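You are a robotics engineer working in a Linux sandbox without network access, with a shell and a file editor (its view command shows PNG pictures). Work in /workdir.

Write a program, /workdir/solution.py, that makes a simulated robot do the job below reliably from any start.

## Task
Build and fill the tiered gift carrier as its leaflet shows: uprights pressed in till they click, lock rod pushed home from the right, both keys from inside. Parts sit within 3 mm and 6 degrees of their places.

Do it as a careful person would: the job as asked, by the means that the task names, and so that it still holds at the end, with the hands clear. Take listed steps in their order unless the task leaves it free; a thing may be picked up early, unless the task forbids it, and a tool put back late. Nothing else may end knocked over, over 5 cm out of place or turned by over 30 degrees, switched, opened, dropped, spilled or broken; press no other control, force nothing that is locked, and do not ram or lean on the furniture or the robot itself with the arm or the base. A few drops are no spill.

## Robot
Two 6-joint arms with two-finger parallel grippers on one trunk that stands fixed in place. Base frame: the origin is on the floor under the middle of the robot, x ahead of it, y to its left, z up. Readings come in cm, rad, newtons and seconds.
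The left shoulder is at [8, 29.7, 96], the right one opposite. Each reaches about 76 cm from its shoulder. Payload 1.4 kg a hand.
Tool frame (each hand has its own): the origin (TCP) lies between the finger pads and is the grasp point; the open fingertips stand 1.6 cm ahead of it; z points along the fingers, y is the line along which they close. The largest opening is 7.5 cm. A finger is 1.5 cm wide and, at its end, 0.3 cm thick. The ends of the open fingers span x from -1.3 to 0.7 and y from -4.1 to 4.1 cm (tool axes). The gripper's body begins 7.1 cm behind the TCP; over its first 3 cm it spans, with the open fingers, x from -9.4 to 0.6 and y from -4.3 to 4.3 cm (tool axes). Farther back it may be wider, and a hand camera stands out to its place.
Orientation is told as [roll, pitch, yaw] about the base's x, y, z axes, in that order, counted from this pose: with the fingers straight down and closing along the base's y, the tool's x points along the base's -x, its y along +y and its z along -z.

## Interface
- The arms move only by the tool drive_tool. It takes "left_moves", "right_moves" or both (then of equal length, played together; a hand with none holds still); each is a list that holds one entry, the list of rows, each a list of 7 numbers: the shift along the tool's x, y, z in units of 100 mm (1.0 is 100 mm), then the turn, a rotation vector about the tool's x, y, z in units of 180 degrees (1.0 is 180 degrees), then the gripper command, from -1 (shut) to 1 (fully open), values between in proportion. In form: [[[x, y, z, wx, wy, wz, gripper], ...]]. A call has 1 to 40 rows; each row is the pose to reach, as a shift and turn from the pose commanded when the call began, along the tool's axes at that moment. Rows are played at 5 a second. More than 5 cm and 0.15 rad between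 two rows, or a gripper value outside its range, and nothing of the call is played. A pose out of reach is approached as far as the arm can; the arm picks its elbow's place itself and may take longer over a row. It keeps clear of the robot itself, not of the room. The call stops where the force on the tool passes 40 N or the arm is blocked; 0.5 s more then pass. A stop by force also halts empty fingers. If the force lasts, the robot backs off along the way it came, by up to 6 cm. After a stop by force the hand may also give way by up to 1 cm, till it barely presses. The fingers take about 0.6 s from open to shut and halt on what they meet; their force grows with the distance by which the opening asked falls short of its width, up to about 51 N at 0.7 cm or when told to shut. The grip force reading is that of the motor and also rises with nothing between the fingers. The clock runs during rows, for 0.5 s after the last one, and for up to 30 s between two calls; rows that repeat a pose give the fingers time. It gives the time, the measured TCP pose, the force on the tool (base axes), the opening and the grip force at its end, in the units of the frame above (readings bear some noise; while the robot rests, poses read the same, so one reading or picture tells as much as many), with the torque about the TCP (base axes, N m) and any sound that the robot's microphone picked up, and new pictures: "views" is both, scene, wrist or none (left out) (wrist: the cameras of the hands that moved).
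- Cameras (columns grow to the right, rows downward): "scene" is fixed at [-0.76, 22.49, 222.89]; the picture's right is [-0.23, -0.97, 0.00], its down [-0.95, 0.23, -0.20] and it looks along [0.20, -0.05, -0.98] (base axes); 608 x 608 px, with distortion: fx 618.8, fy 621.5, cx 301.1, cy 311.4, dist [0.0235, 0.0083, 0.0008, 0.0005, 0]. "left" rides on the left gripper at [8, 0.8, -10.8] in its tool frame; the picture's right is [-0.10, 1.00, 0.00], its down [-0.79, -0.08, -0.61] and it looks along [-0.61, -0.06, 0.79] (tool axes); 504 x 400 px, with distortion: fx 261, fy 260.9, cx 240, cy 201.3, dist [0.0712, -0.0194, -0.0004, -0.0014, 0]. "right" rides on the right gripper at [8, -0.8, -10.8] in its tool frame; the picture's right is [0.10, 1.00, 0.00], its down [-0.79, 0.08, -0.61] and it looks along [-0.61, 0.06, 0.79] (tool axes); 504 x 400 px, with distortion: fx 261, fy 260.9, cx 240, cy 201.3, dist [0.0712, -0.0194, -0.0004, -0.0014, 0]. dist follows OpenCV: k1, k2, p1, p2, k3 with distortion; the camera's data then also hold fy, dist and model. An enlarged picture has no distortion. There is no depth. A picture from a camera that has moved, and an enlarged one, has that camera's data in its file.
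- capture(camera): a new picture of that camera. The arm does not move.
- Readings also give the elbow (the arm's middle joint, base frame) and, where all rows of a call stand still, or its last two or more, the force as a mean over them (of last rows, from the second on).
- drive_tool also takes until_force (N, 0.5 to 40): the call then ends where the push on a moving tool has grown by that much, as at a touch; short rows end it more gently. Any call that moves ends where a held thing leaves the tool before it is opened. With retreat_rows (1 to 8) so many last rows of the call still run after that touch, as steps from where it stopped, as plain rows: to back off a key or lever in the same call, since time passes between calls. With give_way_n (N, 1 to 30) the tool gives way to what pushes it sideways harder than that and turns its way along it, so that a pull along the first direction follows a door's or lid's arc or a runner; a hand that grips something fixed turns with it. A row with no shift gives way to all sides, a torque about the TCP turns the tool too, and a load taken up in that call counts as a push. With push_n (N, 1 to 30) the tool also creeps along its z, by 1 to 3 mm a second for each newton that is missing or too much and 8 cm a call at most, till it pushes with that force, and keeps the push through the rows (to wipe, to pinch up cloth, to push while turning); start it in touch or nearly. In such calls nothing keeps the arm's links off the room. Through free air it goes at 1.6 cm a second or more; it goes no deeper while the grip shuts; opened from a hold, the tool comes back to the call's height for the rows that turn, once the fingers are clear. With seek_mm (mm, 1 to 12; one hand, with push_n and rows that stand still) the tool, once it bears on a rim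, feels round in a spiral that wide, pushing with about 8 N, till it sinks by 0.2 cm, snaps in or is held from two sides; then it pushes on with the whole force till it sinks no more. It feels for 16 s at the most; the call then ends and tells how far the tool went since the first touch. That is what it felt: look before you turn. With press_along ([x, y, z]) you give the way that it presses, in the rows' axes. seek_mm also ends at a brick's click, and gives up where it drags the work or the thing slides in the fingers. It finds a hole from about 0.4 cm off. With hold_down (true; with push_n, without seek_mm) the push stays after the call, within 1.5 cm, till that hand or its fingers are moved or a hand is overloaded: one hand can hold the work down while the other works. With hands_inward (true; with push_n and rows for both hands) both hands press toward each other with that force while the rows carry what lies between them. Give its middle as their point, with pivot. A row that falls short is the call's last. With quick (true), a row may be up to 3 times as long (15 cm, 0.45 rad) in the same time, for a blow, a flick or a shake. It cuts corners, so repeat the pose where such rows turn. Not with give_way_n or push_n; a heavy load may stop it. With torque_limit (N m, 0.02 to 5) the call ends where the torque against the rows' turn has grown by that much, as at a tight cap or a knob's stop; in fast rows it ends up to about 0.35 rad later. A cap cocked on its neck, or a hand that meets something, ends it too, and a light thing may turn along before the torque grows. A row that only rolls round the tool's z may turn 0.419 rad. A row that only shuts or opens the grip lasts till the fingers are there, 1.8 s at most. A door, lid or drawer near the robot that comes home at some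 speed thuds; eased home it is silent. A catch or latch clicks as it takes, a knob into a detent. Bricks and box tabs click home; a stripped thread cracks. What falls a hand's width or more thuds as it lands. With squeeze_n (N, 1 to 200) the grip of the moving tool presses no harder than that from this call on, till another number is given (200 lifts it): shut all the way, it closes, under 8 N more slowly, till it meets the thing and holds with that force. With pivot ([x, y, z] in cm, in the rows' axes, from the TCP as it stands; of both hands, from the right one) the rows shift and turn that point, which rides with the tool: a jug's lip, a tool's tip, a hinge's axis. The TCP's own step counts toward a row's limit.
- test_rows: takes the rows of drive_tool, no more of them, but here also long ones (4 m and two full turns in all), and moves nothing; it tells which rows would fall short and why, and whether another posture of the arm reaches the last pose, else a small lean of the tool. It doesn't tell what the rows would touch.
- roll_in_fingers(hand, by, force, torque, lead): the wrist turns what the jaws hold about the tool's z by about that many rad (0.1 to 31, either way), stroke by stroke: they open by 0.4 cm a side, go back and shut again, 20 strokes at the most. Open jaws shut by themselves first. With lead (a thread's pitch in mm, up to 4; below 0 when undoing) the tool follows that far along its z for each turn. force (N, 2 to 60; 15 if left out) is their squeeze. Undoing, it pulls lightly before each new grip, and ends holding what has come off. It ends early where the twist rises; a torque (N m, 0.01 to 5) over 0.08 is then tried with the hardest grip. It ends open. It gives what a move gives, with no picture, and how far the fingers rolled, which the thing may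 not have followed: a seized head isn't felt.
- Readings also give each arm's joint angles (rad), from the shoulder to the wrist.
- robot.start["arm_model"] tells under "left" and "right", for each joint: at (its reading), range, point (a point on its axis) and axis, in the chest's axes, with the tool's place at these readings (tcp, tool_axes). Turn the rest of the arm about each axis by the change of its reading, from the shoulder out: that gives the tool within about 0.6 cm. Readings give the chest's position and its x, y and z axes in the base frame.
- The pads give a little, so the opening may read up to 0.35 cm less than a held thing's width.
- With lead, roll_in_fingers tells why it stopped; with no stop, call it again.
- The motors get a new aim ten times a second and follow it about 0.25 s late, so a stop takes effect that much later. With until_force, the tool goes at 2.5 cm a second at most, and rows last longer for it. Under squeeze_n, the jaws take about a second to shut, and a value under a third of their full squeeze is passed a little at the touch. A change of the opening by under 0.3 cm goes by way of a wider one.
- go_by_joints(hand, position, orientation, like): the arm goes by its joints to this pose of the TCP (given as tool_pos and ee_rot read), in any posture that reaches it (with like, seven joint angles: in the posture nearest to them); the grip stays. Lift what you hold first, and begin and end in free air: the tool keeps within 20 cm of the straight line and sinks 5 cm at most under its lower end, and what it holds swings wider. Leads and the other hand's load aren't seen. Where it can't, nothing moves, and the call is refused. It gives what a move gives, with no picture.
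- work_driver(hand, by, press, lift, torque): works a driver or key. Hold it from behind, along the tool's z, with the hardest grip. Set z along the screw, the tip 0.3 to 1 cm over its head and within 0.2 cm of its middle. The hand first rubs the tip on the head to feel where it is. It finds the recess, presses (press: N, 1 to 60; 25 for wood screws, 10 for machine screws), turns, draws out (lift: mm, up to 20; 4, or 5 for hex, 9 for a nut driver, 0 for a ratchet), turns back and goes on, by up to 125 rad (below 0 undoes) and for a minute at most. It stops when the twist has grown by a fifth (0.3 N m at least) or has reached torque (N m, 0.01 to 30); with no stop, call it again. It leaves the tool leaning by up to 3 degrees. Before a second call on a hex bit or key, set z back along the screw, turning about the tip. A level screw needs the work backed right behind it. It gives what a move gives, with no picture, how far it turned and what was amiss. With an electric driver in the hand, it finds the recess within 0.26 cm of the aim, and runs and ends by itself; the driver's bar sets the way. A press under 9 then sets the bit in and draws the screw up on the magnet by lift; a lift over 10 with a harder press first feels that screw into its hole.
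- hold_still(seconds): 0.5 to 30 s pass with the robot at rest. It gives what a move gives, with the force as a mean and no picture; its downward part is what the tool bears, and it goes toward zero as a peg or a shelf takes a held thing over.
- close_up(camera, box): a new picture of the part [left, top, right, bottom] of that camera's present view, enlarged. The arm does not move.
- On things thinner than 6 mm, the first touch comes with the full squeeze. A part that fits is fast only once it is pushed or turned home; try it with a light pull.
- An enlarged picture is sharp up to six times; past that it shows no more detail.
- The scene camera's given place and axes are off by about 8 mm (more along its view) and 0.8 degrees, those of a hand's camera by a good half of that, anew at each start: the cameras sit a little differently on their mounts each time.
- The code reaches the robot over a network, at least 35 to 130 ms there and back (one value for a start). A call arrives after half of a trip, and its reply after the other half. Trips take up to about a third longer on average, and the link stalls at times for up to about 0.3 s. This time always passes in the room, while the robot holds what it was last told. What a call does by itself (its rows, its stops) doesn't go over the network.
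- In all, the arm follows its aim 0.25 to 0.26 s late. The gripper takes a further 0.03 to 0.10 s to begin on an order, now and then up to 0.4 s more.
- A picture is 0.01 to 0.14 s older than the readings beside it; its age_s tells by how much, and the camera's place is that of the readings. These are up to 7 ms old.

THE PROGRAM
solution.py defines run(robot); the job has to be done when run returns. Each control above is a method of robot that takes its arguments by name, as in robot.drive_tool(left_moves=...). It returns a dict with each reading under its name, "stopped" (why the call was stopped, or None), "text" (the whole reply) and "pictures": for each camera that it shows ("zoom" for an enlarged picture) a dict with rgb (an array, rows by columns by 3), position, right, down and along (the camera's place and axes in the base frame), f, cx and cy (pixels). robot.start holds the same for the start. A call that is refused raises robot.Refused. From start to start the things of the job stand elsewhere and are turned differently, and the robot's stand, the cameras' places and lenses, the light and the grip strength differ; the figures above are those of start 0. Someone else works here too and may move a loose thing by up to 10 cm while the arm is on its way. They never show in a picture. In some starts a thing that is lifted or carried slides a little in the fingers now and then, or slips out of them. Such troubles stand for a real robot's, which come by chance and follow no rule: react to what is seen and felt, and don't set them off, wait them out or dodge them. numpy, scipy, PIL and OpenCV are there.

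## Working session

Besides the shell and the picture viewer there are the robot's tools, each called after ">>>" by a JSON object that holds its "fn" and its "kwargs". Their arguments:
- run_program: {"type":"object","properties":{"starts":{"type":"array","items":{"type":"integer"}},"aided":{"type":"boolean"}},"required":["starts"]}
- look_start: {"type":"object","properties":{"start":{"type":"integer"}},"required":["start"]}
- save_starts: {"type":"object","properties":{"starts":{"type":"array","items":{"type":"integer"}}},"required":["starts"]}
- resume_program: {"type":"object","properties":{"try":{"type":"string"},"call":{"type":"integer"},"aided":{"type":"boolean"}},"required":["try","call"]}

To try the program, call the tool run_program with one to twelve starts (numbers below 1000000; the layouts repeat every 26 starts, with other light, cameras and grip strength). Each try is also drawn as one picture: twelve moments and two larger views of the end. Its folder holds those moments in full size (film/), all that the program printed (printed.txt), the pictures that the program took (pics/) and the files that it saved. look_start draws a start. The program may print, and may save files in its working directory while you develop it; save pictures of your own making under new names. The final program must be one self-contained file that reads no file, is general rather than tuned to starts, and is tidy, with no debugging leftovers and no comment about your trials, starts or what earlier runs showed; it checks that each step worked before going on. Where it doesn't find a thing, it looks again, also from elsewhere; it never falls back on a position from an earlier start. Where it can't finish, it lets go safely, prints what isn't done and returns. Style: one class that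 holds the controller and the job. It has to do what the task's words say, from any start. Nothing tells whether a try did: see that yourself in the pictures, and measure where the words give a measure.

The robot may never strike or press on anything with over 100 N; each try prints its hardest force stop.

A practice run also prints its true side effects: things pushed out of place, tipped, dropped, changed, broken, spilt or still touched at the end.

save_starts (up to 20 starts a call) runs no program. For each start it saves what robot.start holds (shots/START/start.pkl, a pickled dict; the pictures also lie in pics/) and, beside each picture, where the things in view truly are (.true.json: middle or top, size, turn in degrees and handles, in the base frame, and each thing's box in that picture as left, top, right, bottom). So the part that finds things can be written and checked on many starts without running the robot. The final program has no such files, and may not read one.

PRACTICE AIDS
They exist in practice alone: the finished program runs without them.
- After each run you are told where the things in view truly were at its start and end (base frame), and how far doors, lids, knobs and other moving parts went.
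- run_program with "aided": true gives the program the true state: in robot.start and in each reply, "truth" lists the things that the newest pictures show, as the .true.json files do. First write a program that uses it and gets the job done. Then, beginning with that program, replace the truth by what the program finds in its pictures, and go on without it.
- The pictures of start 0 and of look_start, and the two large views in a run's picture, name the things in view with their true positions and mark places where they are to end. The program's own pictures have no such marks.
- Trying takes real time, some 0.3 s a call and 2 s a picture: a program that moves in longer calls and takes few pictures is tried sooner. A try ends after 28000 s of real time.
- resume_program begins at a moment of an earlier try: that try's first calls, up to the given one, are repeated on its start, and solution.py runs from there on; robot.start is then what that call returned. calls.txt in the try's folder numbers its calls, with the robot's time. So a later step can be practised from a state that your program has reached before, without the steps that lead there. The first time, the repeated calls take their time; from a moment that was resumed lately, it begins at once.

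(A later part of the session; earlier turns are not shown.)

View /workdir/tmp/a.png

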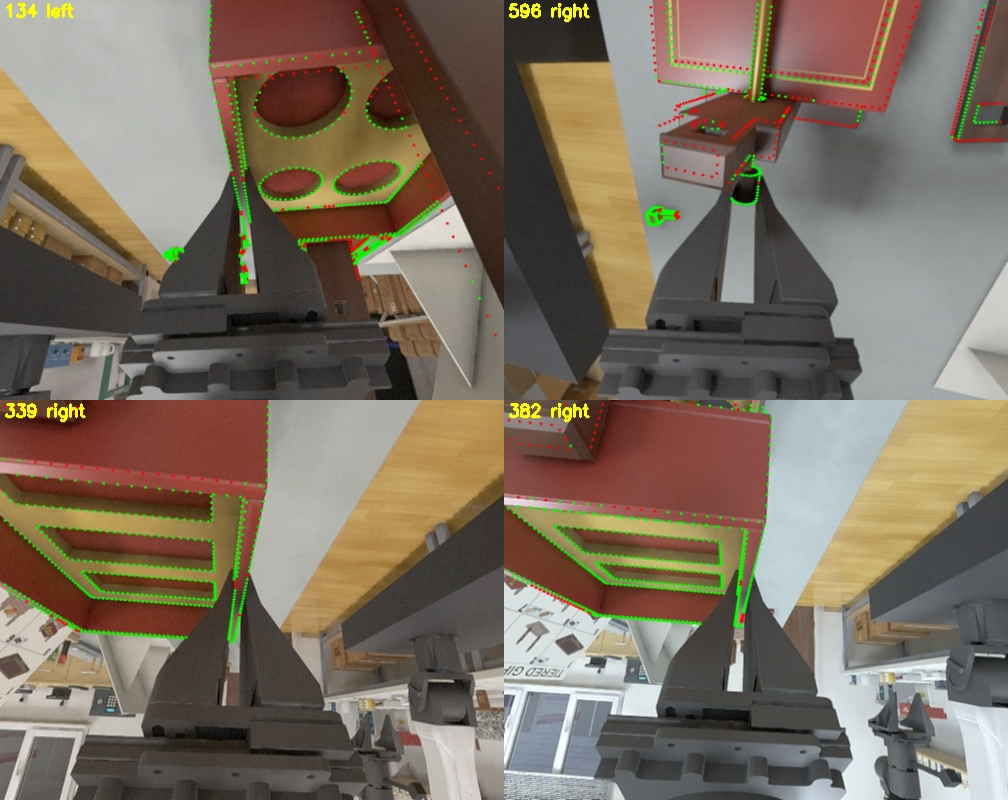

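```bash
cd /workdir && wc -l src/* && cat mk.sh
```

```text
   93 src/a_math.py
  117 src/b_shapes.py
  222 src/c_parts.py
  205 src/d_fit.py
   82 src/e_arm.py
   81 src/e_find.py
  168 src/f_class.py
  142 src/g_motion.py
  120 src/h_vision.py
  137 src/i_plan.py
  406 src/j_job.py
 1773 total
#!/bin/bash
# mk.sh -> development build; mk.sh final -> the plain program
cd /workdir; cat src/[a-z]_*.py > solution.py
[ "$1" = final ] || printf "\n\nexec(compile(open('/workdir/dev/addon.py').read(), 'addon', 'exec'))\n" >> solution.py
python3 -m pyflakes solution.py 2>/dev/null; python3 -c "compile(open('solution.py').read(),'s','exec')"; wc -l solution.py
```

```bash
cd /workdir && cat src/a_math.py src/b_shapes.py src/c_parts.py
```

```text
import math
from contextlib import suppress
from types import SimpleNamespace as Record

import cv2
import numpy as np
from scipy.spatial import ConvexHull
from scipy.spatial.transform import Rotation

X, Y, Z = np.eye(3)
DEG = math.pi / 180
DOWN = np.diag([-1.0, 1.0, -1.0])


# ---------------------------------------------------------------- poses (4 x 4, cm)

def turn(vector):
    return cv2.Rodrigues(np.asarray(vector, float))[0]


def turn_of(matrix):
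    return Rotation.from_matrix(matrix[:3, :3]).as_rotvec()


def pose(position=(0, 0, 0), rotation=None):
    result = np.eye(4)
    result[:3, 3] = position
    if rotation is not None:
        result[:3, :3] = rotation
    return result


def flat(x, y, z, yaw=0.0):
    return pose((x, y, z), turn(Z * yaw))


def yaw_of(frame):
    return math.atan2(frame[1, 0], frame[0, 0])


def inverse(frame):
    return pose(-frame[:3, :3].T @ frame[:3, 3], frame[:3, :3].T)


def apply(frame, points):
    return np.asarray(points, float) @ frame[:3, :3].T + frame[:3, 3]


def shifted(frame, shift):
    return pose(frame[:3, 3] + shift, frame[:3, :3])


def blend(first, second, share):
    swing = turn(share * turn_of(second[:3, :3] @ first[:3, :3].T))
    return pose(first[:3, 3] + share * (second[:3, 3] - first[:3, 3]), swing @ first[:3, :3])


def apart(first, second):
    """Distance and angle between two poses."""
    return (np.linalg.norm(first[:3, 3] - second[:3, 3]),
            np.linalg.norm(turn_of(first[:3, :3].T @ second[:3, :3])))


def screw(twist):
    """The rigid motion of a twist (velocity at the origin, then turn)."""
    shift, spin = twist[:3], twist[3:]
    once = np.cross(spin, shift)
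    return pose(shift + once / 2 + np.cross(spin, once) / 6, turn(spin))


def twist_of(motion):
    spin = turn_of(motion)
    once = np.cross(spin, motion[:3, 3])
    return np.r_[motion[:3, 3] - once / 2 + np.cross(spin, once) / 12, spin]


def carried(frame):
    """The matrix that takes twists in a frame's own axes into the outer ones."""
    axes = frame[:3, :3]
    return np.block([[axes, np.cross(frame[:3, 3], axes.T).T], [np.zeros((3, 3)), axes]])


def freedom(frame, shifts, turns):
    """Twists (columns) of one standard deviation along and about the axes of a frame."""
    axes, pivot = frame[:3, :3].T, frame[:3, 3]
    columns = [np.r_[axis * size, 0, 0, 0] for axis, size in zip(axes, np.broadcast_to(shifts, 3)) if size]
    columns += [np.r_[np.cross(pivot, axis), axis] * size * DEG
                for axis, size in zip(axes, np.broadcast_to(turns, 3)) if size]
    return np.array(columns).T


def unit(vector):
    return np.asarray(vector, float) / np.linalg.norm(vector)


# ---------------------------------------------------------------- shapes: convex solids and the edges that a camera sees

def corners(low, high):
    return np.array([(x, y, z) for x in (low[0], high[0]) for y in (low[1], high[1]) for z in (low[2], high[2])], float)


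def planes_of(points):
    """The faces of the convex hull as rows (normal, offset), negative inside."""
    return np.unique(np.round(ConvexHull(points).equations, 5), axis=0)


def box_edges(low, high, leave=()):
    """Edges of a box as (start, end, normal, normal, sharp), without those of the faces to leave."""
    edges = []
    for along in range(3):
        u, v = (along + 1) % 3, (along + 2) % 3
        for side_u in (-1, 1):
            for side_v in (-1, 1):
                first, second = side_u * np.eye(3)[u], side_v * np.eye(3)[v]
                if any(first @ face > 0.5 or second @ face > 0.5 for face in leave):
                    continue
                start = np.where(first + second > 0, high, low).astype(float)
                end = start.copy()
                end[along] = high[along]
                edges.append((start, end, first, second, True))
    return edges


def outline(points, normal):
    """A closed line on a face."""
    return [(a, b, normal, normal, True) for a, b in zip(points, np.roll(points, -1, axis=0))]


def rectangle(centre, u, v, normal):
    centre = np.asarray(centre, float)
    return outline(np.array([centre - u - v, centre + u - v, centre + u + v, centre - u + v]), normal)


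def ring(centre, axis, radius, sides=32):
    u = unit(np.cross(axis, Y if abs(axis[1]) < 0.9 else Z))
    angles = np.arange(sides)[:, None] * 2 * math.pi / sides
    return np.asarray(centre, float) + radius * (np.cos(angles) * u + np.sin(angles) * np.cross(axis, u))


def drum_edges(start, end, radius, rims=(True, True), end_radius=None):
    """Rims of a cylinder or cone, and its side lines, which show only where they bound it."""
    start, end = np.asarray(start, float), np.asarray(end, float)
    axis = unit(end - start)
    rays = ring((0, 0, 0), axis, 1.0)
    rings = start + radius * rays, end + (end_radius or radius) * rays
    sides = rays + np.roll(rays, -1, axis=0)
    sides /= np.linalg.norm(sides, axis=1)[:, None]
    edges = [(a, b, n, m, False) for a, b, n, m in zip(*rings, sides, np.roll(sides, 1, axis=0))]
    for points, face, wanted in zip(rings, (-axis, axis), rims):
        if wanted:
            edges += [(a, b, face, n, True) for a, b, n in zip(points, np.roll(points, -1, axis=0), sides)]
    return edges


def drum(start, end, radius):
    axis = unit(np.subtract(end, start))
    return np.vstack([ring(start, axis, radius, 10), ring(end, axis, radius, 10)])


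def skin_of(solid, spacing):
    """Points spread over the surface of a convex solid."""
    points = []
    for a, b, c in solid[ConvexHull(solid).simplices]:
        count = math.ceil(3 * max(np.linalg.norm(side) for side in (a - b, b - c, c - a)) / spacing)
        u, v = (grid.ravel() for grid in np.meshgrid(*[np.linspace(0, 1, count + 1)] * 2))
        points.append((a + u[:, None] * (b - a) + v[:, None] * (c - a))[u + v <= 1.001])
    points = np.vstack(points)
    points = points[np.argsort(-np.linalg.norm(points - solid.mean(0), axis=1))]
    return points[np.unique(np.round(points / spacing), axis=0, return_index=True)[1]]


def gap_to(points, bodies, limit=2.5):
    """For each point, a lower bound of its distance to the bodies (shape, pose), up to the limit."""
    gaps = np.full(len(points), limit)
    for shape, frame in bodies:
        offsets = points - apply(frame, shape.middle)
        near = np.flatnonzero(np.einsum('ij,ij->i', offsets, offsets) < (shape.radius + limit) ** 2)
        if len(near):
            local = apply(inverse(frame), points[near]).T
            for planes in shape.solids:
                gaps[near] = np.minimum(gaps[near], (planes[:, :3] @ local + planes[:, 3:]).max(0))
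    return gaps


def skins(bodies):
    return np.vstack([apply(frame, shape.skin) for shape, frame in bodies] + [np.zeros((0, 3))])


def gap_between(movers, bodies):
    """The clearance between two sets of bodies."""
    points, others = skins(movers), skins(bodies)
    others = others[((others > points.min(0) - 1) & (others < points.max(0) + 1)).all(1)]
    return min(gap_to(points, bodies).min(), gap_to(others, movers).min(initial=9))


def make_shape(solids, edges, spacing=0.35, grain=1.0):
    """Solids (corner lists) hide things and are kept clear of; edges are cut into sample points."""
    rows = []
    for start, end, first, second, sharp in edges:
        length = np.linalg.norm(end - start)
        count = max(1, round(length / spacing + 0.013))
        step = (end - start) / count
        rows += [np.r_[start + step * (k + 0.5), step, first, second, sharp] for k in range(count)]
    rows = np.array(rows).reshape(-1, 13)
    hull = np.vstack(solids)
    middle = (hull.min(0) + hull.max(0)) / 2
    return Record(solids=[planes_of(solid) for solid in solids], pieces=solids, hull=hull, middle=middle,
                  skin=np.vstack([skin_of(solid, grain) for solid in solids]) if grain else hull,
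                  radius=np.linalg.norm(hull - middle, axis=1).max(), points=rows[:, :3], steps=rows[:, 3:6],
                  normals=(rows[:, 6:9], rows[:, 9:12]), sharp=rows[:, 12] > 0)


G = dict(slab=1.8, rim=2.39, wall=0.45, mx=8.7, mw=0.615, ml=1.26, foot=0.62, tray=4.48, iz=1.79, wr=2.18, wx=3.6, wy=2.6,
         sp=4.6, sw=1.575, sl=4.285, siz=1.79, lid0=0.62, lid1=1.17, kx=1.39, ky=1.18, kz=3.38, kh=2.28, khw=0.5, l1=0.885, l2=1.065,
         ub=1.24, ubw=1.21, ul=14.72, ut=17.56, utw=0.99, rh=10.1, rhw=0.425, keyh=16.3, keyw=0.38,
         bw=0.665, bl=1.05, bx=8.7, khl=1.16, ksl=2.07, ksw=0.3, ks0=0.03, ks1=0.63, rr=0.29, rl=19.45, rhl=1.9, rhr=0.75,
         tr=2.09, th=2.5, tb=0.15, tr1=1.575, tr2=1.695, fl=4.17, fw=1.485, fh=2.12, fb=0.02, fx1=1.32, fy1=4.0,
         rh0=0.15, bz0=0.27,
         t0=0.3, t1=0.77, z1=-1.07, t2=2.3, z2=-4.76, xo=0.65, xi=0.6, xi2=5.16, yi0=0.0, yi2=0.19, ztip=1.57)


def frame_solids(bottom, top):
    inner_x, inner_y = 8 - G['wall'], 6 - G['wall']
    return [corners((-8, -6, bottom), (8, -inner_y, top)), corners((-8, inner_y, bottom), (8, 6, top)),
            corners((-8, -6, bottom), (-inner_x, 6, top)), corners((inner_x, -6, bottom), (8, 6, top))]


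def base_shape():
    low, high = (-10.7, -6.6, G['bz0']), (10.7, 6.6, G['slab'])
    edges = box_edges(low, high) + box_edges((-8, -6, G['slab']), (8, 6, G['rim']))
    for level in (G['slab'], G['rim']):
        edges += rectangle((0, 0, level), X * (8 - G['wall']), Y * (6 - G['wall']), Z)
    for side in (-1, 1):
        edges += rectangle((side * G['mx'], 0, G['slab']), X * G['mw'], Y * G['ml'], Z)
    return make_shape([corners(low, high)] + frame_solids(G['slab'], G['rim']), edges)


def tray_shape(hollows, level):
    edges = box_edges((-8, -6, G['foot']), (8, 6, G['tray'])) + hollows
    for height in (level, G['tray']):
        edges += rectangle((0, 0, height), X * (8 - G['wall']), Y * (6 - G['wall']), Z)
    return make_shape([corners((-7.5, -5.5, 0), (7.5, 5.5, level))] + frame_solids(G['foot'], G['tray']), edges)


def round_tray_shape():
    return tray_shape([edge for x in (-1, 1) for y in (-1, 1)
                       for edge in outline(ring((x * G['wx'], y * G['wy'], G['iz']), Z, G['wr']), Z)], G['iz'])


def slotted_tray_shape():
    return tray_shape([edge for x in (-1, 0, 1)
                       for edge in rectangle((x * G['sp'], 0, G['siz']), X * G['sw'], Y * G['sl'], Z)], G['siz'])


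def lid_shape():
    plate = (-8, -6, G['lid0']), (8, 6, G['lid1'])
    knob = (-G['kx'], -G['ky'], G['lid1']), (G['kx'], G['ky'], G['kz'])
    edges = box_edges(*plate) + box_edges(*knob)
    for inset in (G['l1'], G['l2']):
        edges += rectangle((0, 0, G['lid1']), X * (8 - inset), Y * (6 - inset), Z)
    for side in (-1, 1):
        edges += rectangle((side * G['kx'], 0, G['kh']), Y * G['khw'], Z * G['khw'], side * X)
    return make_shape([corners(*plate), corners(*knob)], edges)


def upright_shape():
    """The origin is on the lower shoulder; z runs up its length and x through its holes."""
    body = (-0.6, -1.8, 0), (0.6, 1.8, G['ul'])
    foot = (-0.6, -G['ubw'], 0.15 - G['ub']), (0.6, G['ubw'], 0)
    head = (-0.6, -G['utw'], G['ul']), (0.6, G['utw'], G['ut'] - 0.25)
    edges = box_edges(*body, leave=(Z, -Z)) + box_edges(*foot, leave=(Z, -Z)) + box_edges(*head, leave=(Z, -Z))
    edges += rectangle((0, 0, -G['ub']), X * 0.45, Y * (G['ubw'] - 0.15), -Z)
    edges += rectangle((0, 0, G['ut']), X * 0.35, Y * (G['utw'] - 0.25), Z)
    for side in (-1, 1):
        for level, half in ((G['rh'], G['rhw']), (G['keyh'], G['keyw'])):
            edges += rectangle((side * 0.6, 0, level), Y * half, Z * half, side * X)
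        for level, inner, face in ((0, G['ubw'], -Z), (G['ul'], G['utw'], Z)):
            outer = np.array([0.6, side * 1.8, level])
            edges.append((outer, outer - 1.2 * X, face, side * Y, True))
            edges += [(np.array([x, side * inner, level]), np.array([x, side * 1.8, level]), face, X * x / 0.6, True)
                      for x in (-0.6, 0.6)]
    return make_shape([corners(*body), corners(*foot), corners(*head)], edges, 0.25)


def bar_shape():
    low, high = (-10.7, -1.8, 0), (10.7, 1.8, 1.2)
    edges = box_edges(low, high)
    for side in (-1, 1):
        edges += rectangle((side * G['bx'], 0, 1.2), X * G['bw'], Y * G['bl'], Z)
    return make_shape([corners(low, high)], edges, 0.25)


def key_shape():
    """The origin is under the head's shoulder; the shank points along x."""
    head = (-G['khl'], -0.7, 0), (0, 0.7, 1.6)
    shank = (0, -G['ksw'], G['ks0']), (G['ksl'], G['ksw'], G['ks1'])
    return make_shape([corners(*head), corners(*shank)], box_edges(*head) + box_edges(*shank, leave=(-X,)), 0.1, 0.5)


def rod_shape():
    """The origin is on the axis at the head's shoulder; the tip points along -x."""
    neck, tip, top = -X * (G['rl'] - 0.5), -X * G['rl'], X * G['rhl']
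    edges = drum_edges(0 * X, neck, G['rr'], (False, False)) + drum_edges(neck, tip, G['rr'], (False, False), 0.08)
    edges += drum_edges(X * G['rh0'], top, G['rhr'])
    return make_shape([drum(0 * X, neck, G['rr'] - 0.02), drum(X * G['rh0'], top, G['rhr'] - 0.02)], edges, 0.2)


def tin_shape():
    edges = drum_edges(Z * G['tb'], Z * G['th'], G['tr'])
    edges += outline(ring(Z * 2.6, Z, G['tr1']), Z) + outline(ring(Z * 2.6, Z, G['tr2']), Z)
    return make_shape([drum(0 * Z, Z * G['th'], G['tr'] - 0.02)], edges)


def finger_shape():
    low, high = (-G['fw'], -G['fl'], G['fb']), (G['fw'], G['fl'], G['fh'])
    edges = [(*edge[:4], False) for edge in box_edges(low, high)] + rectangle(Z * 2.2, X * G['fx1'], Y * G['fy1'], Z)
    return make_shape([corners(low, high)], edges, 0.2)


def jaw_shape(side):
    """One finger of a gripper in the tool frame, with its pad at y = 0."""
    def placed(points):
        return np.array(points, float) * (1, side, 1)

    back = placed([(G['xo'], G['t0'], G['ztip']), (G['xo'], G['t1'], G['z1']), (G['xo'], G['t2'], G['z2'])])
    slope = placed([(G['xo'], G['yi0'], G['ztip']), (-G['xi'], G['yi0'], G['ztip']), (-G['xi2'], G['yi2'], -3.6)])
    tip = placed([(G['xo'], 0.03, 1.6), (G['xo'], G['t0'] - 0.03, 1.6)])
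    edges = [(a, b, X, X, True) for a, b in ((back[0], back[1]), (back[1], back[2]), (tip[0], tip[1]))]
    edges += [(a, b, -side * Y, -side * Y, True) for a, b in zip(slope, slope[1:])]
    point = [(x, y, 1.58) for x in (-0.58, 0.62) for y in (0.02, 0.28)]
    knee = [(x, y, -1.0) for x in (-2.8, 0.62) for y in (0.12, 0.72)]
    root = [(x, y, z) for x, z in ((-6.1, -4.7), (0.62, -4.7)) for y in (0.25, 2.25)]
    solids = [placed(point + knee), placed(knee + root), placed(corners((-9.4, 0.2, -6.2), (0.62, 2.6, -4.75)))]
    return make_shape(solids, edges, 0.12, 0.9)


def palm_shape():
    camera = apply(pose((8.8, 0, -12.55), turn(-Y * 37.6 * DEG)), corners((-1.15, -2.0, -1.15), (1.15, 2.0, 1.15)))
    return make_shape([corners((-9.4, -4.4, -8.8), (0.7, 4.4, -6.1)), corners((-9.3, -2.9, -14.7), (-1.5, 2.9, -8.8)),
                       corners((-1.5, -0.9, -13.3), (8, 0.9, -12.3)), camera], [], grain=1.6)


def wrist_shape():
    """The origin is where the last two axes meet; z points to the knuckle and x to the motor that stands out ahead."""
    knuckle, motor = drum((0, -3.6, 7.4), (0, 3.6, 7.4), 3.4), drum((3.5, 0, 0), (9.4, 0, 0), 3.3)
    bracket = np.vstack([corners((0, -2.6, 5), (3.5, 2.6, 9.5)), corners((3.5, -2.6, 0), (8.5, 2.6, 3))])
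    return make_shape([knuckle, motor, bracket, corners((-3.4, -3.6, -3.6), (3.5, 3.6, 3.6))], [], grain=2.0)


def all_shapes():
    return dict(base=base_shape(), round=round_tray_shape(), slotted=slotted_tray_shape(), lid=lid_shape(),
                upright=upright_shape(), bar=bar_shape(), key=key_shape(), rod=rod_shape(), tin=tin_shape(),
                finger=finger_shape(), jaw1=jaw_shape(1), jaw0=jaw_shape(-1), palm=palm_shape())


def block(low, high, grain=3.0):
    return make_shape([corners(low, high)], [], grain=grain)


# ---------------------------------------------------------------- the kinds of parts and the ways to hold them

TIP = 1.6
EYE = (8, 0, -10.8)
TILTS = np.arange(-54, 55, 6) * DEG


def resting(shape, rotation=np.eye(3)):
    """The pose of a shape that lies on the plane z = 0, its footprint centred on the origin."""
    hull = shape.hull @ rotation.T
    return pose(np.r_[-(hull.min(0) + hull.max(0))[:2] / 2, max(0, -hull[:, 2].min())], rotation)


def grips_of(rest, holds, tilts=TILTS):
    """Tool poses in the part's frame, for holds (x, y, lowest height, heading of the jaws, width, cost) as it rests."""
    grips = []
    for x, y, floor, heading, width, cost in holds:
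        for side in (0, math.pi):
            for tilt in tilts:
                axes = turn(Z * (heading + side - math.pi / 2)) @ turn(-Y * tilt) @ DOWN
                tip = np.r_[(x, y) + 0.4 * axes[:2, 2], floor + 0.65 * abs(math.sin(tilt))]
                grips.append(Record(tool=inverse(rest) @ pose(tip - TIP * axes[:, 2], axes), width=width,
                                    cost=cost + 0.5 * (tilt - 15 * DEG) ** 2))
    return grips


def leaned(tools, widths, lean):
    """Tool poses (..., 4, 4) tipped so that one jaw is lower, and raised so that it comes no lower than before."""
    axes = np.cross(Z, tools[..., :3, 1])
    swing = Rotation.from_rotvec(lean * axes.reshape(-1, 3)).as_matrix().reshape(*axes.shape, 3)
    pivots = tools[..., :3, 3] + (TIP - 0.5) * tools[..., :3, 2]
    result = tools.copy()
    result[..., :3, :3] = swing @ tools[..., :3, :3]
    result[..., :3, 3] = pivots - (TIP - 0.5) * result[..., :3, 2]
    result[..., 2, 3] += (widths / 2 + 0.3) * abs(math.sin(lean)) - 0.5 * (1 - math.cos(lean))
    return result


def make_kind(shape, colours, holds, turns=2, rotation=np.eye(3), squeeze=200, tilts=TILTS, axis=Z, leans=(), pushes=(),
              play=(0.06, 0.5), engaged=0.3):
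    """`play` is how far (cm, degrees) a part can move in its place; `engaged`, how near to it the part may be let go."""
    rest = resting(shape, rotation)
    twins = [pose(rotation=turn(axis * 2 * math.pi * k / turns)) for k in range(turns)]
    even = turns > 1 and abs((rotation @ axis)[2]) > 0.9
    grips = [grip for grip in grips_of(rest, holds, tilts) if gap_to(apply(grip.tool, [EYE]), [(shape, np.eye(4))], 9)[0] > 3.5]
    return Record(shape=shape, colours=colours, rest=rest, grips=grips, twins=twins, even=even,
                  pushes=grips_of(rest, pushes), squeeze=squeeze, leans=np.r_[0, leans, np.negative(leans)] * DEG,
                  play=play, engaged=engaged)


def all_kinds():
    along, across = 0.0, math.pi / 2
    walls = [(x, -5.775, 2.7, across, 0.45, 0.02 * x * x) for x in (-4, -2, 0, 2, 4)]
    walls += [(7.775, y, 2.7, along, 0.45, 1.0) for y in (-3.9, 3.9)]
    headings = np.arange(0, 180, 30) * DEG
    return dict(
        base=make_kind(base_shape(), ['wood'], []),
        round=make_kind(round_tray_shape(), ['red', 'gold'], walls),
        slotted=make_kind(slotted_tray_shape(), ['red', 'gold'], walls),
        lid=make_kind(lid_shape(), ['red', 'gold'], [(0, 0, 1.6, across, 2.36, 0), (0, 0, 1.6, along, 2.78, 0)]),
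        bar=make_kind(bar_shape(), ['wood'], [(x, 0, 0.12, across, 3.6, 0.015 * x * x) for x in (0, 3, 6, 8, 9.5)]
                      + [(10.03, 0, 0.2, along, 1.33, 2.0)], leans=(5, 10, 15), play=(0.04, 0.3), engaged=0.8),
        upright=make_kind(upright_shape(), ['wood'], [(x, 0, 0.12, across, 3.6, 0.02 * (x + 1.5) ** 2) for x in (-4, -1.5, 1, 3.5)],
                          rotation=turn(Y * math.pi / 2), tilts=np.r_[-48:-20:3, 21:49:3] * DEG, play=(0.03, 0.3), engaged=0.9),
        rod=make_kind(rod_shape(), ['gold', 'wood'], [(9.75, 0, 0.12, across, 1.45, 0), (7.0, 0, 0.1, across, 0.58, 1.0)], 24,
                      turn(-Y * 1.35 * DEG), axis=X, leans=(7, 14, 21, 28), play=(0.08, 0.3), engaged=0.6,
                      pushes=[(11.3, 0, 0.1, heading, 0, 0) for heading in (along, across)]),
        finger=make_kind(finger_shape(), None, [(0, y, 1.25, along, 2.97, 0.05 * y * y) for y in (0, 2)], squeeze=25,
                         leans=(7, 12), play=(0.06, 1), engaged=0.5),
        tin=make_kind(tin_shape(), None, [(0, 0, floor, along, 4.18, cost) for floor, cost in ((1.35, 0), (1.65, 0.4))], 24,
                      squeeze=25, leans=(6, 10), engaged=0.5),
        key=make_kind(key_shape(), ['gold'], [(-1.05, 0, 0.4, across, 1.4, 0), (-1.04, 0, 0.8, along, 1.16, 0.5)], 1, squeeze=25,
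                      play=(0.06, 2), engaged=0.2, pushes=[(-2.3, 0, 0.55, heading, 0, 0) for heading in headings]))
```

```bash
cd /workdir && cat src/d_fit.py src/e_arm.py src/e_find.py
```

```text
# ---------------------------------------------------------------- fitting shapes to pictures

BINS = 8


def camera_frame(picture):
    axes = np.array([picture['right'], picture['down'], picture['along']], float).T
    return pose(picture['position'], Rotation.from_matrix(axes).as_matrix())


def lens_of(picture):
    return Record(f=picture['f'], centre=np.array([picture['cx'], picture['cy']]),
                  size=np.array(np.shape(picture['rgb'])[1::-1]))


def make_view(picture, frame):
    """A picture with its camera and its colour gradients."""
    rgb = np.asarray(picture['rgb'])
    tone = cv2.GaussianBlur(np.log(rgb.astype(np.float32) + 25), (0, 0), 0.9)
    return Record(rgb=rgb, tone=tone, frame=frame, maps={}, **vars(lens_of(picture)),
                  slopes=[cv2.Sobel(tone, cv2.CV_32F, dx, 1 - dx, scale=1 / 8) for dx in (1, 0)])


def project(view, points):
    local = apply(inverse(view.frame), points)
    return view.f * local[..., :2] / np.maximum(local[..., 2:], 0.5) + view.centre, local[..., 2]


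def in_picture(view, points, margin=3):
    pixels, depth = project(view, points)
    return (depth > 3) & (pixels > margin).all(-1) & (pixels < view.size - 1 - margin).all(-1)


def pixel_rates(view, points):
    """How the points' pixels move (n, 2, 6) under a twist."""
    local = apply(inverse(view.frame), points)
    axes = view.frame[:3, :3].T
    shift = view.f / local[:, 2, None, None] * (axes[:2] - (local[:, :2] / local[:, 2:])[..., None] * axes[2])
    return np.concatenate([shift, np.cross(points[:, None], shift)], axis=2)


def hidden(eye, points, bodies):
    """Which points lie behind one of the bodies (shape, pose), seen from the eye; its own housing aside."""
    result = np.zeros(len(points), bool)
    for shape, frame in bodies:
        back = inverse(frame)
        start = apply(back, eye)
        rays = apply(back, points) - start
        reach = np.clip(rays @ (shape.middle - start) / (rays * rays).sum(1), 0, 1)
        near = np.flatnonzero(np.linalg.norm(start + reach[:, None] * rays - shape.middle, axis=1) < shape.radius)
        for planes in shape.solids if len(near) else ():
            heights = planes[:, :3] @ start + planes[:, 3] + 0.02
            if heights.max() > 2.5:
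                rates = rays[near] @ planes[:, :3].T + 1e-9
                cuts = -heights / rates
                enters, leaves = np.where(rates < 0, cuts, 0).max(1), np.where(rates > 0, cuts, 1).min(1)
                result[near] |= np.maximum(enters, 0) < np.minimum(leaves, 1)
    return result


def visible_edges(view, bodies, others, margin=3):
    """Samples of the bodies' edges that the view shows, each weighted by its length in the picture."""
    eye, found = view.frame[:3, 3], [np.zeros((0, 7))]
    for number, (shape, frame) in enumerate(bodies):
        sight = apply(inverse(frame), eye) - shape.points
        sight /= np.linalg.norm(sight, axis=1)[:, None]
        first, second = ((normal * sight).sum(1) for normal in shape.normals)
        shown = np.where(shape.sharp, np.maximum(first, second) > 0.12, first * second < 0)
        shown &= np.abs((shape.steps * sight).sum(1)) < 0.985 * np.linalg.norm(shape.steps, axis=1)
        found.append(np.c_[apply(frame, shape.points[shown]), shape.steps[shown] @ frame[:3, :3].T,
                           np.full(shown.sum(), number)])
    found = np.vstack(found)
    found = found[in_picture(view, found[:, :3], margin)]
    found = found[~hidden(eye, found[:, :3], list(bodies) + list(others))]
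    rates = pixel_rates(view, found[:, :3])
    along = (rates[..., :3] @ found[:, 3:6, None])[..., 0]
    lengths = np.linalg.norm(along, axis=1)
    return Record(points=found[:, :3], pixels=project(view, found[:, :3])[0], rates=rates, owner=found[:, 6].astype(int),
                  normals=along[:, ::-1] * (-1, 1) / lengths[:, None], weight=np.minimum(lengths / 4, 1))


def edge_maps(view, blur):
    """Per direction, how much edge lies within about `blur` pixels of each place."""
    if 'sharp' not in view.maps:
        gx, gy = view.slopes
        xx, xy, yy = (cv2.GaussianBlur(cv2.transform(a * b, np.ones((1, 3), np.float32)), (0, 0), 0.8)
                      for a, b in ((gx, gx), (gx, gy), (gy, gy)))
        view.maps['sharp'] = []
        for angle in np.arange(BINS) * math.pi / BINS:
            c, s = math.cos(angle), math.sin(angle)
            across = np.sqrt(np.maximum(c * c * xx + 2 * c * s * xy + s * s * yy, 0))
            along = np.sqrt(np.maximum(xx + yy - across * across, 0))
            excess = np.maximum(across - 2 * along, 0) ** 2
            view.maps['sharp'].append(excess / (excess + 0.04 ** 2))
    if blur not in view.maps:
        step = max(1, blur // 2)
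        maps = []
        for sharp in view.maps['sharp']:
            small = cv2.resize(sharp, None, fx=1 / step, fy=1 / step, interpolation=cv2.INTER_AREA)
            near, around = (cv2.GaussianBlur(small, (0, 0), size / step) for size in (blur, 2 * blur + 3))
            maps.append(np.pad((near - 0.7 * around) * math.hypot(1, blur / 1.5), 1))
        view.maps[blur] = np.array(maps), step
    return view.maps[blur]


def edge_steps(view, edges, reach):
    """For each sample, the distance along its normal to the likeliest edge, and that edge's strength."""
    offsets = np.arange(-math.ceil(2 * reach) - 1, math.ceil(2 * reach) + 1.1, 0.5)
    normals, sums = edges.normals[:, None], 0
    for side in (-2, 0, 2):
        spots = edges.pixels[:, None] + offsets[:, None] * normals + side * normals[..., ::-1] * (1, -1)
        sums = sums + sum(cv2.remap(slope, spots.astype(np.float32), None, cv2.INTER_CUBIC) * normals[..., k, None]
                          for k, slope in enumerate(view.slopes))
    strength = np.linalg.norm(sums, axis=2) / 3
    before, here, after = strength[:, :-2], strength[:, 1:-1], strength[:, 2:]
    worth = ((here > before) & (here >= after)) * here / (here + 0.1) * np.exp(-0.5 * (offsets[1:-1] / reach) ** 2)
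    rows, best = np.arange(len(worth)), worth.argmax(1)
    before, here, after = before[rows, best], here[rows, best], after[rows, best]
    steps = offsets[1:-1][best] + 0.25 * (after - before) / np.maximum(2 * here - before - after, 1e-9)
    return steps, here ** 2 / (here ** 2 + 0.025 ** 2) * (worth.max(1) > 0)


def search(view, bodies, twists, others):
    """Likely values of the freedoms, best first, from a swarm that settles on ever sharper edge maps."""
    random = np.random.default_rng(0)
    edges = visible_edges(view, bodies, others, -20)
    keep = np.argsort(random.random(len(edges.owner)) / edges.weight)[:300]
    if len(keep) < 8:
        return []
    rates = edges.rates[keep] @ twists[edges.owner[keep]]
    gains, axes = np.linalg.svd(rates.reshape(2 * len(keep), -1) / math.sqrt(len(keep)), full_matrices=False)[1:]
    count = min(7, (gains > 0.8).sum())
    if not count:
        return []
    gains, axes = gains[:count], axes[:count]
    rates, pixels = (rates @ axes.T).astype(np.float32), edges.pixels[keep].astype(np.float32)
    bins = np.round(np.arctan2(*edges.normals[keep].T[::-1]) / math.pi * BINS).astype(np.int32) % BINS

    def leaders(swarm, blur, number, gap):
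        maps, step = edge_maps(view, blur)
        columns, rows = (np.clip((pixels[:, k] + 0.5 + swarm.astype(np.float32) @ rates[:, k].T) / step + 1,
                                 0, maps.shape[2 - k] - 1).astype(np.int32) for k in (0, 1))
        scores = maps.ravel()[(bins * maps.shape[1] + rows) * maps.shape[2] + columns].mean(1)
        order = swarm[np.argsort(0.003 * (swarm ** 2).sum(1) - scores)[:600]]
        free, chosen = np.ones(len(order), bool), []
        while free.any() and len(chosen) < number:
            chosen.append(free.argmax())
            free &= np.linalg.norm((order - order[chosen[-1]]) * gains, axis=1) > gap
        return order[chosen]

    size = int(np.clip(150 * np.prod(np.maximum(gains / 2, 1)), 300, 1500))
    swarm = random.normal(size=(3 * size, count)) * 1.2
    for blur in [blur for blur in (16, 8, 4, 2) if blur <= max(2, gains[0] / 3)] + [1]:
        for spread in (1.2, 0.6):
            best = leaders(swarm, blur, 40, 0.7 * blur)
            noise = random.normal(size=(size, count)) * np.minimum(spread * blur / gains, 0.6) / math.sqrt(count / 3)
            parents = random.integers(len(best), size=size) * random.integers(1, 3, size) // 2
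            swarm = np.vstack([best, best[parents] + noise])
    return list(leaders(swarm, 1, 3, 3.0) @ axes)


def settle(view, posed, twists, others, values, heeded):
    """Draw the bodies' edges onto those of the picture, starting from these values of the freedoms."""
    for reach in (3.0, 2.0, 1.5, 1.5):
        edges = visible_edges(view, posed(values), others)
        if len(edges.owner) < 8:
            return None
        rows = (edges.normals[:, None] @ edges.rates @ twists[edges.owner])[:, 0]
        steps, trust = edge_steps(view, edges, reach)
        amounts = np.bincount(edges.owner, edges.weight, len(twists))
        share = trust * edges.weight * (heeded / (1 + amounts / 60))[edges.owner]
        change = np.zeros(len(values))
        for _ in range(4):
            weights = share / (1 + ((steps - rows @ change) / (0.6 * reach)) ** 2) ** 2
            information = rows.T @ (rows * weights[:, None]) + np.eye(len(values))
            change = np.linalg.solve(information, rows.T @ (weights * steps) - values)
        values = values + change
    support = np.bincount(edges.owner, edges.weight * trust * (np.abs(steps - rows @ change) < 1.5), len(twists))
    return Record(values=values, spread=np.linalg.inv(information), amounts=amounts,
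                  matches=support / np.maximum(amounts, 5),
                  merit=support.sum() / (amounts.sum() + 10) - 0.003 * values @ values / len(twists))


def fit(view, posed, twists, others=(), least=0.0):
    """The values of the freedoms (each of unit variance) that lay the bodies' edges best on the view; or None.

    posed(values) gives the bodies (shape, pose), and twists (body, 6, freedom) how they move with the values.
    Bodies that match less than `least` have no say.
    """
    rest = np.zeros(twists.shape[2])
    results = [settle(view, posed, twists, others, values, 1.0) for values in search(view, posed(rest), twists, others) + [rest]]
    best = max((result for result in results if result), key=lambda result: result.merit, default=None)
    if best and best.matches.min() < least:
        return settle(view, posed, twists, others, best.values, best.matches >= least)
    return best


def fit_alone(view, shape, frame, twists, others=()):
    """The pose of one body that fits the view best, and how well it does."""
    result = fit(view, lambda values: [(shape, screw(twists @ values) @ frame)], twists[None], others)
    if result is None:
        return frame, 0.0
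    return screw(twists @ result.values) @ frame, result.matches[0]


# ---------------------------------------------------------------- the arm's geometry

JOINTS = [0, 1, 3, 4, 5, 6]
STIFFNESS = np.array([80, 80, 80, 11, 11, 11]) * 100.0
SQUARE = np.array([0, 0, 1, 1, 1, 0]) * math.pi / 2


def chain(arm, angles):
    """The tool's pose, the joints' axes and points on them."""
    motion, axes, points = np.eye(4), [], []
    for axis, point, change in zip(arm.axes, arm.points, angles - arm.at):
        axes.append(motion[:3, :3] @ axis)
        points.append(apply(motion, point))
        swing = turn(axis * change)
        motion = motion @ pose(point - swing @ point, swing)
    return motion @ arm.tool, np.array(axes), np.array(points)


def make_arm(model, chest):
    """The arm's model, restated for the square posture: upper arm up, forearm ahead, fingers down."""
    arm = Record(at=np.array(model['at'])[JOINTS], axes=np.array([unit(model['axis'][k]) for k in JOINTS]),
                 points=apply(chest, np.array(model['point'])[JOINTS]),
                 tool=chest @ pose(model['tcp'], Rotation.from_matrix(np.array(model['tool_axes']).T).as_matrix()))
    tool, axes, points = chain(arm, SQUARE)
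    wrist = np.array([points[5, 0], points[5, 1], points[4, 2]])
    return Record(at=SQUARE, axes=axes, points=points, tool=tool, wrist=wrist, range=np.array(model['range'])[JOINTS],
                  wrist_in_tool=apply(inverse(tool), wrist))


def joint_angles(arm, tools):
    """The joint angles for tool poses (..., 4, 4), elbow up; not a number where a pose is too far."""
    foot, shoulder, elbow, knuckle = arm.points[:4]
    wrist = tools[..., :3, :3] @ arm.wrist_in_tool + tools[..., :3, 3] - foot
    heading = np.arctan2(wrist[..., 1], wrist[..., 0])
    rows = tools[..., :3, :3] @ DOWN
    cos, sin = np.cos(heading)[..., None], np.sin(heading)[..., None]
    out, across = cos * rows[..., 0, :] + sin * rows[..., 1, :], cos * rows[..., 1, :] - sin * rows[..., 0, :]
    pitch, roll = np.arctan2(out[..., 2], rows[..., 2, 2]), -np.arcsin(np.clip(across[..., 2], -1, 1))
    spin = np.arctan2(across[..., 0], across[..., 1])
    drop = knuckle[2] - arm.wrist[2]
    ahead = np.hypot(wrist[..., 0], wrist[..., 1]) + drop * np.sin(pitch) - (shoulder[0] - foot[0])
    above = wrist[..., 2] + drop * np.cos(pitch) - (shoulder[2] - foot[2])
    upper, fore = np.linalg.norm(elbow - shoulder), np.linalg.norm(knuckle - elbow)
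    cosine = (ahead ** 2 + above ** 2 - upper ** 2 - fore ** 2) / (2 * upper * fore)
    bend = np.arccos(np.where(np.abs(cosine) < 1, cosine, np.nan))
    lean = np.arctan2(ahead, above) - np.arctan2(fore * np.sin(bend), upper + fore * cosine)
    bend = bend - math.atan2(knuckle[0] - elbow[0], knuckle[2] - elbow[2])
    signs = np.sign(arm.axes[range(6), (2, 1, 1, 1, 0, 2)])
    return SQUARE + signs * np.stack([heading, lean, bend, pitch - lean - bend, roll, spin], axis=-1)


def joint_room(arm, tools):
    """How far the postures for the tool poses are from a joint limit, a stretched elbow or a locked wrist."""
    angles = joint_angles(arm, tools)
    room = np.minimum(angles - arm.range[:, 0], arm.range[:, 1] - angles).min(-1)
    room = np.minimum(room, np.minimum((angles[..., 2] - 0.4) / 2, 1.25 - np.abs(angles[..., 4] - SQUARE[4])))
    return np.nan_to_num(room, nan=-1.0)


def error_twists(arm, angles):
    """How the true tool differs from its reading (6, 24), for errors of one standard deviation each.

    They are: the joints' zero points, their sag under weight, the arm's mounting, and what remains at the tool.
    """
    tool, axes, points = chain(arm, angles)
    joints = np.c_[np.cross(points, axes), axes].T * DEG
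    levers = (np.cross(apply(tool, (-4, 0, -9)) - points, -Z) * axes).sum(1)
    return np.c_[joints * (1.0, 1.0, 1.0, 1.8, 1.8, 2.2), joints * levers * (0, 0.015, 0.02, 0.06, 0.06, 0.06),
                 freedom(pose(arm.points[0]), 0.12, 0.12), freedom(tool, 0.09, 0.18)]


def bends(arm, angles, point, force):
    """How far the joints' commands must lead them to press with a force (N) at a point."""
    _, axes, points = chain(arm, angles)
    return (np.cross(point - points, force) * axes).sum(1) / STIFFNESS


def tool_reading(reply, name):
    rotation = Rotation.from_euler('xyz', reply[name + '_ee_rot']).as_matrix() @ DOWN
    return pose(reply[name + '_tool_pos'], rotation), np.array(reply[name + '_joint angles'])[JOINTS]


# ---------------------------------------------------------------- finding things by their colour and outline

COLOURS = dict(table=(0, 0, 0), shadow=(0, 0, -0.6), black=(0, 0, -1.5), white=(0.08, -0.08, 0.43),
               wood=(0.31, -0.12, -0.7), red=(0.9, -0.13, -0.63), gold=(0.23, -0.65, -0.2), orange=(0.38, -1.2, -0.2),
               blue=(-0.23, 0.25, -0.35), green=(-0.28, -0.39, -0.3))
CELL = 0.3
GRID = np.stack(np.meshgrid(np.arange(12, 80, CELL), np.arange(-75, 75, CELL)), axis=-1)


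def from_above(view, image, height):
    """An image of the view, laid out over the level plane at that height; and which cells it covers."""
    points = np.dstack([GRID, np.full(GRID.shape[:2], height)])
    pixels = project(view, points)[0].astype(np.float32)
    return cv2.remap(image, pixels, None, cv2.INTER_LINEAR), in_picture(view, points)


def colour_map(view, height):
    """For each pixel the number of the nearest colour, taken relative to the colour of the table."""
    tone = np.log(cv2.GaussianBlur(view.rgb, (0, 0), 0.7).astype(np.float32) + 8)
    colour = np.dstack([tone[..., 0] - tone[..., 1], tone[..., 2] - tone[..., 1], tone.mean(2)])
    plan, covered = from_above(view, colour, height)
    grey = plan[covered & (GRID[..., 0] > 25) & (GRID[..., 0] < 62)]
    grey = grey[(np.abs(grey[:, :2]).max(1) < 0.25) & (grey[:, 2] > 4.0)]
    colour -= np.median(grey, axis=0) if len(grey) > 100 else (-0.04, -0.02, 4.9)
    return np.argmin([(((colour - np.float32(entry)) * np.float32((1, 1, 0.4))) ** 2).sum(2)
                      for entry in COLOURS.values()], axis=0)


def without(view, colours, bodies):
    """The colour map with these bodies painted over in the table's colour."""
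    colours = colours.astype(np.uint8)
    for shape, frame in bodies:
        pixels, depth = project(view, apply(frame, shape.hull))
        if depth.min() > 3:
            cv2.fillConvexPoly(colours, cv2.convexHull(pixels.round().astype(np.int32)), 0)
    return colours


def stencils(shape, frame, sight):
    """Filters that take the mean over the shape's outline, as seen along the sight line, and over a band around it."""
    size, fine = 2 * math.ceil((shape.radius + 4) / CELL) + 1, CELL / 3
    inside = np.zeros((3 * size, 3 * size), np.uint8)
    for piece in shape.pieces:
        points = apply(frame, piece)
        cells = (points[:, :2] - points[:, 2:] * sight[:2] / sight[2]) / fine + 3 * size // 2
        cv2.fillConvexPoly(inside, cv2.convexHull(cells.round().astype(np.int32)), 1)
    away = cv2.distanceTransform(1 - inside, cv2.DIST_L2, 3) * fine
    return [cv2.resize(np.float32(9 * area / area.sum()), (size, size), interpolation=cv2.INTER_AREA)
            for area in (inside, (away > 0.5) & (away < 1.7))]


def sightings(view, colours, kind, rest, names, height, others):
    """Where the view shows a part of this kind, in these colours, resting so at this height: (quality, pose)."""
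    extent = np.ptp(apply(rest, kind.shape.hull), axis=0)
    wanted = np.isin(colours, [list(COLOURS).index(name) for name in names])
    layers, covered = from_above(view, np.float32(np.dstack([wanted, colours > 1])), height + extent[2] / 2)
    if layers[..., 0].sum() * CELL ** 2 < 0.08 * extent[0] * extent[1]:
        return []
    left, top, width, depth = cv2.boundingRect((layers[..., 0] > 0.3).astype(np.uint8))
    window = np.s_[max(top - 9, 0):top + depth + 9, max(left - 9, 0):left + width + 9]
    sight = np.r_[GRID[layers[..., 0] > 0.3].mean(0), height] - view.frame[:3, 3]
    yaws = np.arange(0, math.pi if kind.even else 2 * math.pi, np.clip(0.6 * extent[:2].min() / extent.max(), 0.05, 0.25))
    scores = []
    for yaw in yaws:
        inside, around = stencils(kind.shape, flat(0, 0, -extent[2] / 2, yaw) @ rest, sight)
        scores.append(cv2.filter2D(layers[window][..., 0], -1, inside) - 1.5 * cv2.filter2D(layers[window][..., 1], -1, around))
    best, headings, found = np.max(scores, axis=0) * covered[window], yaws[np.argmax(scores, axis=0)], []
    while best.max() > 0.25 and len(found) < 4:
        cell = np.unravel_index(best.argmax(), best.shape)
        spot, tries = GRID[window][cell], []
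        for swing in ([0] if kind.even else [0, math.pi]) + ([-0.4, 0.4] if extent.max() < 4 else []):
            frame = flat(*spot, height, headings[cell] + swing)
            twists = freedom(frame, (0.5, 0.5, 0.2), (0.3, 0.3, 5 if extent.max() > 6 else 10))
            tries.append(fit_alone(view, kind.shape, frame @ rest, twists, others))
        frame, match = max(tries, key=lambda entry: entry[1])
        shown = in_picture(view, apply(frame, kind.shape.hull)).mean()
        found.append((match * (0.5 + 0.5 * shown) * min(1, 0.6 + 0.6 * best[cell]), frame))
        best[np.linalg.norm(GRID[window] - spot, axis=2) < max(2.5, 0.45 * extent[:2].max())] = 0
    return found
```

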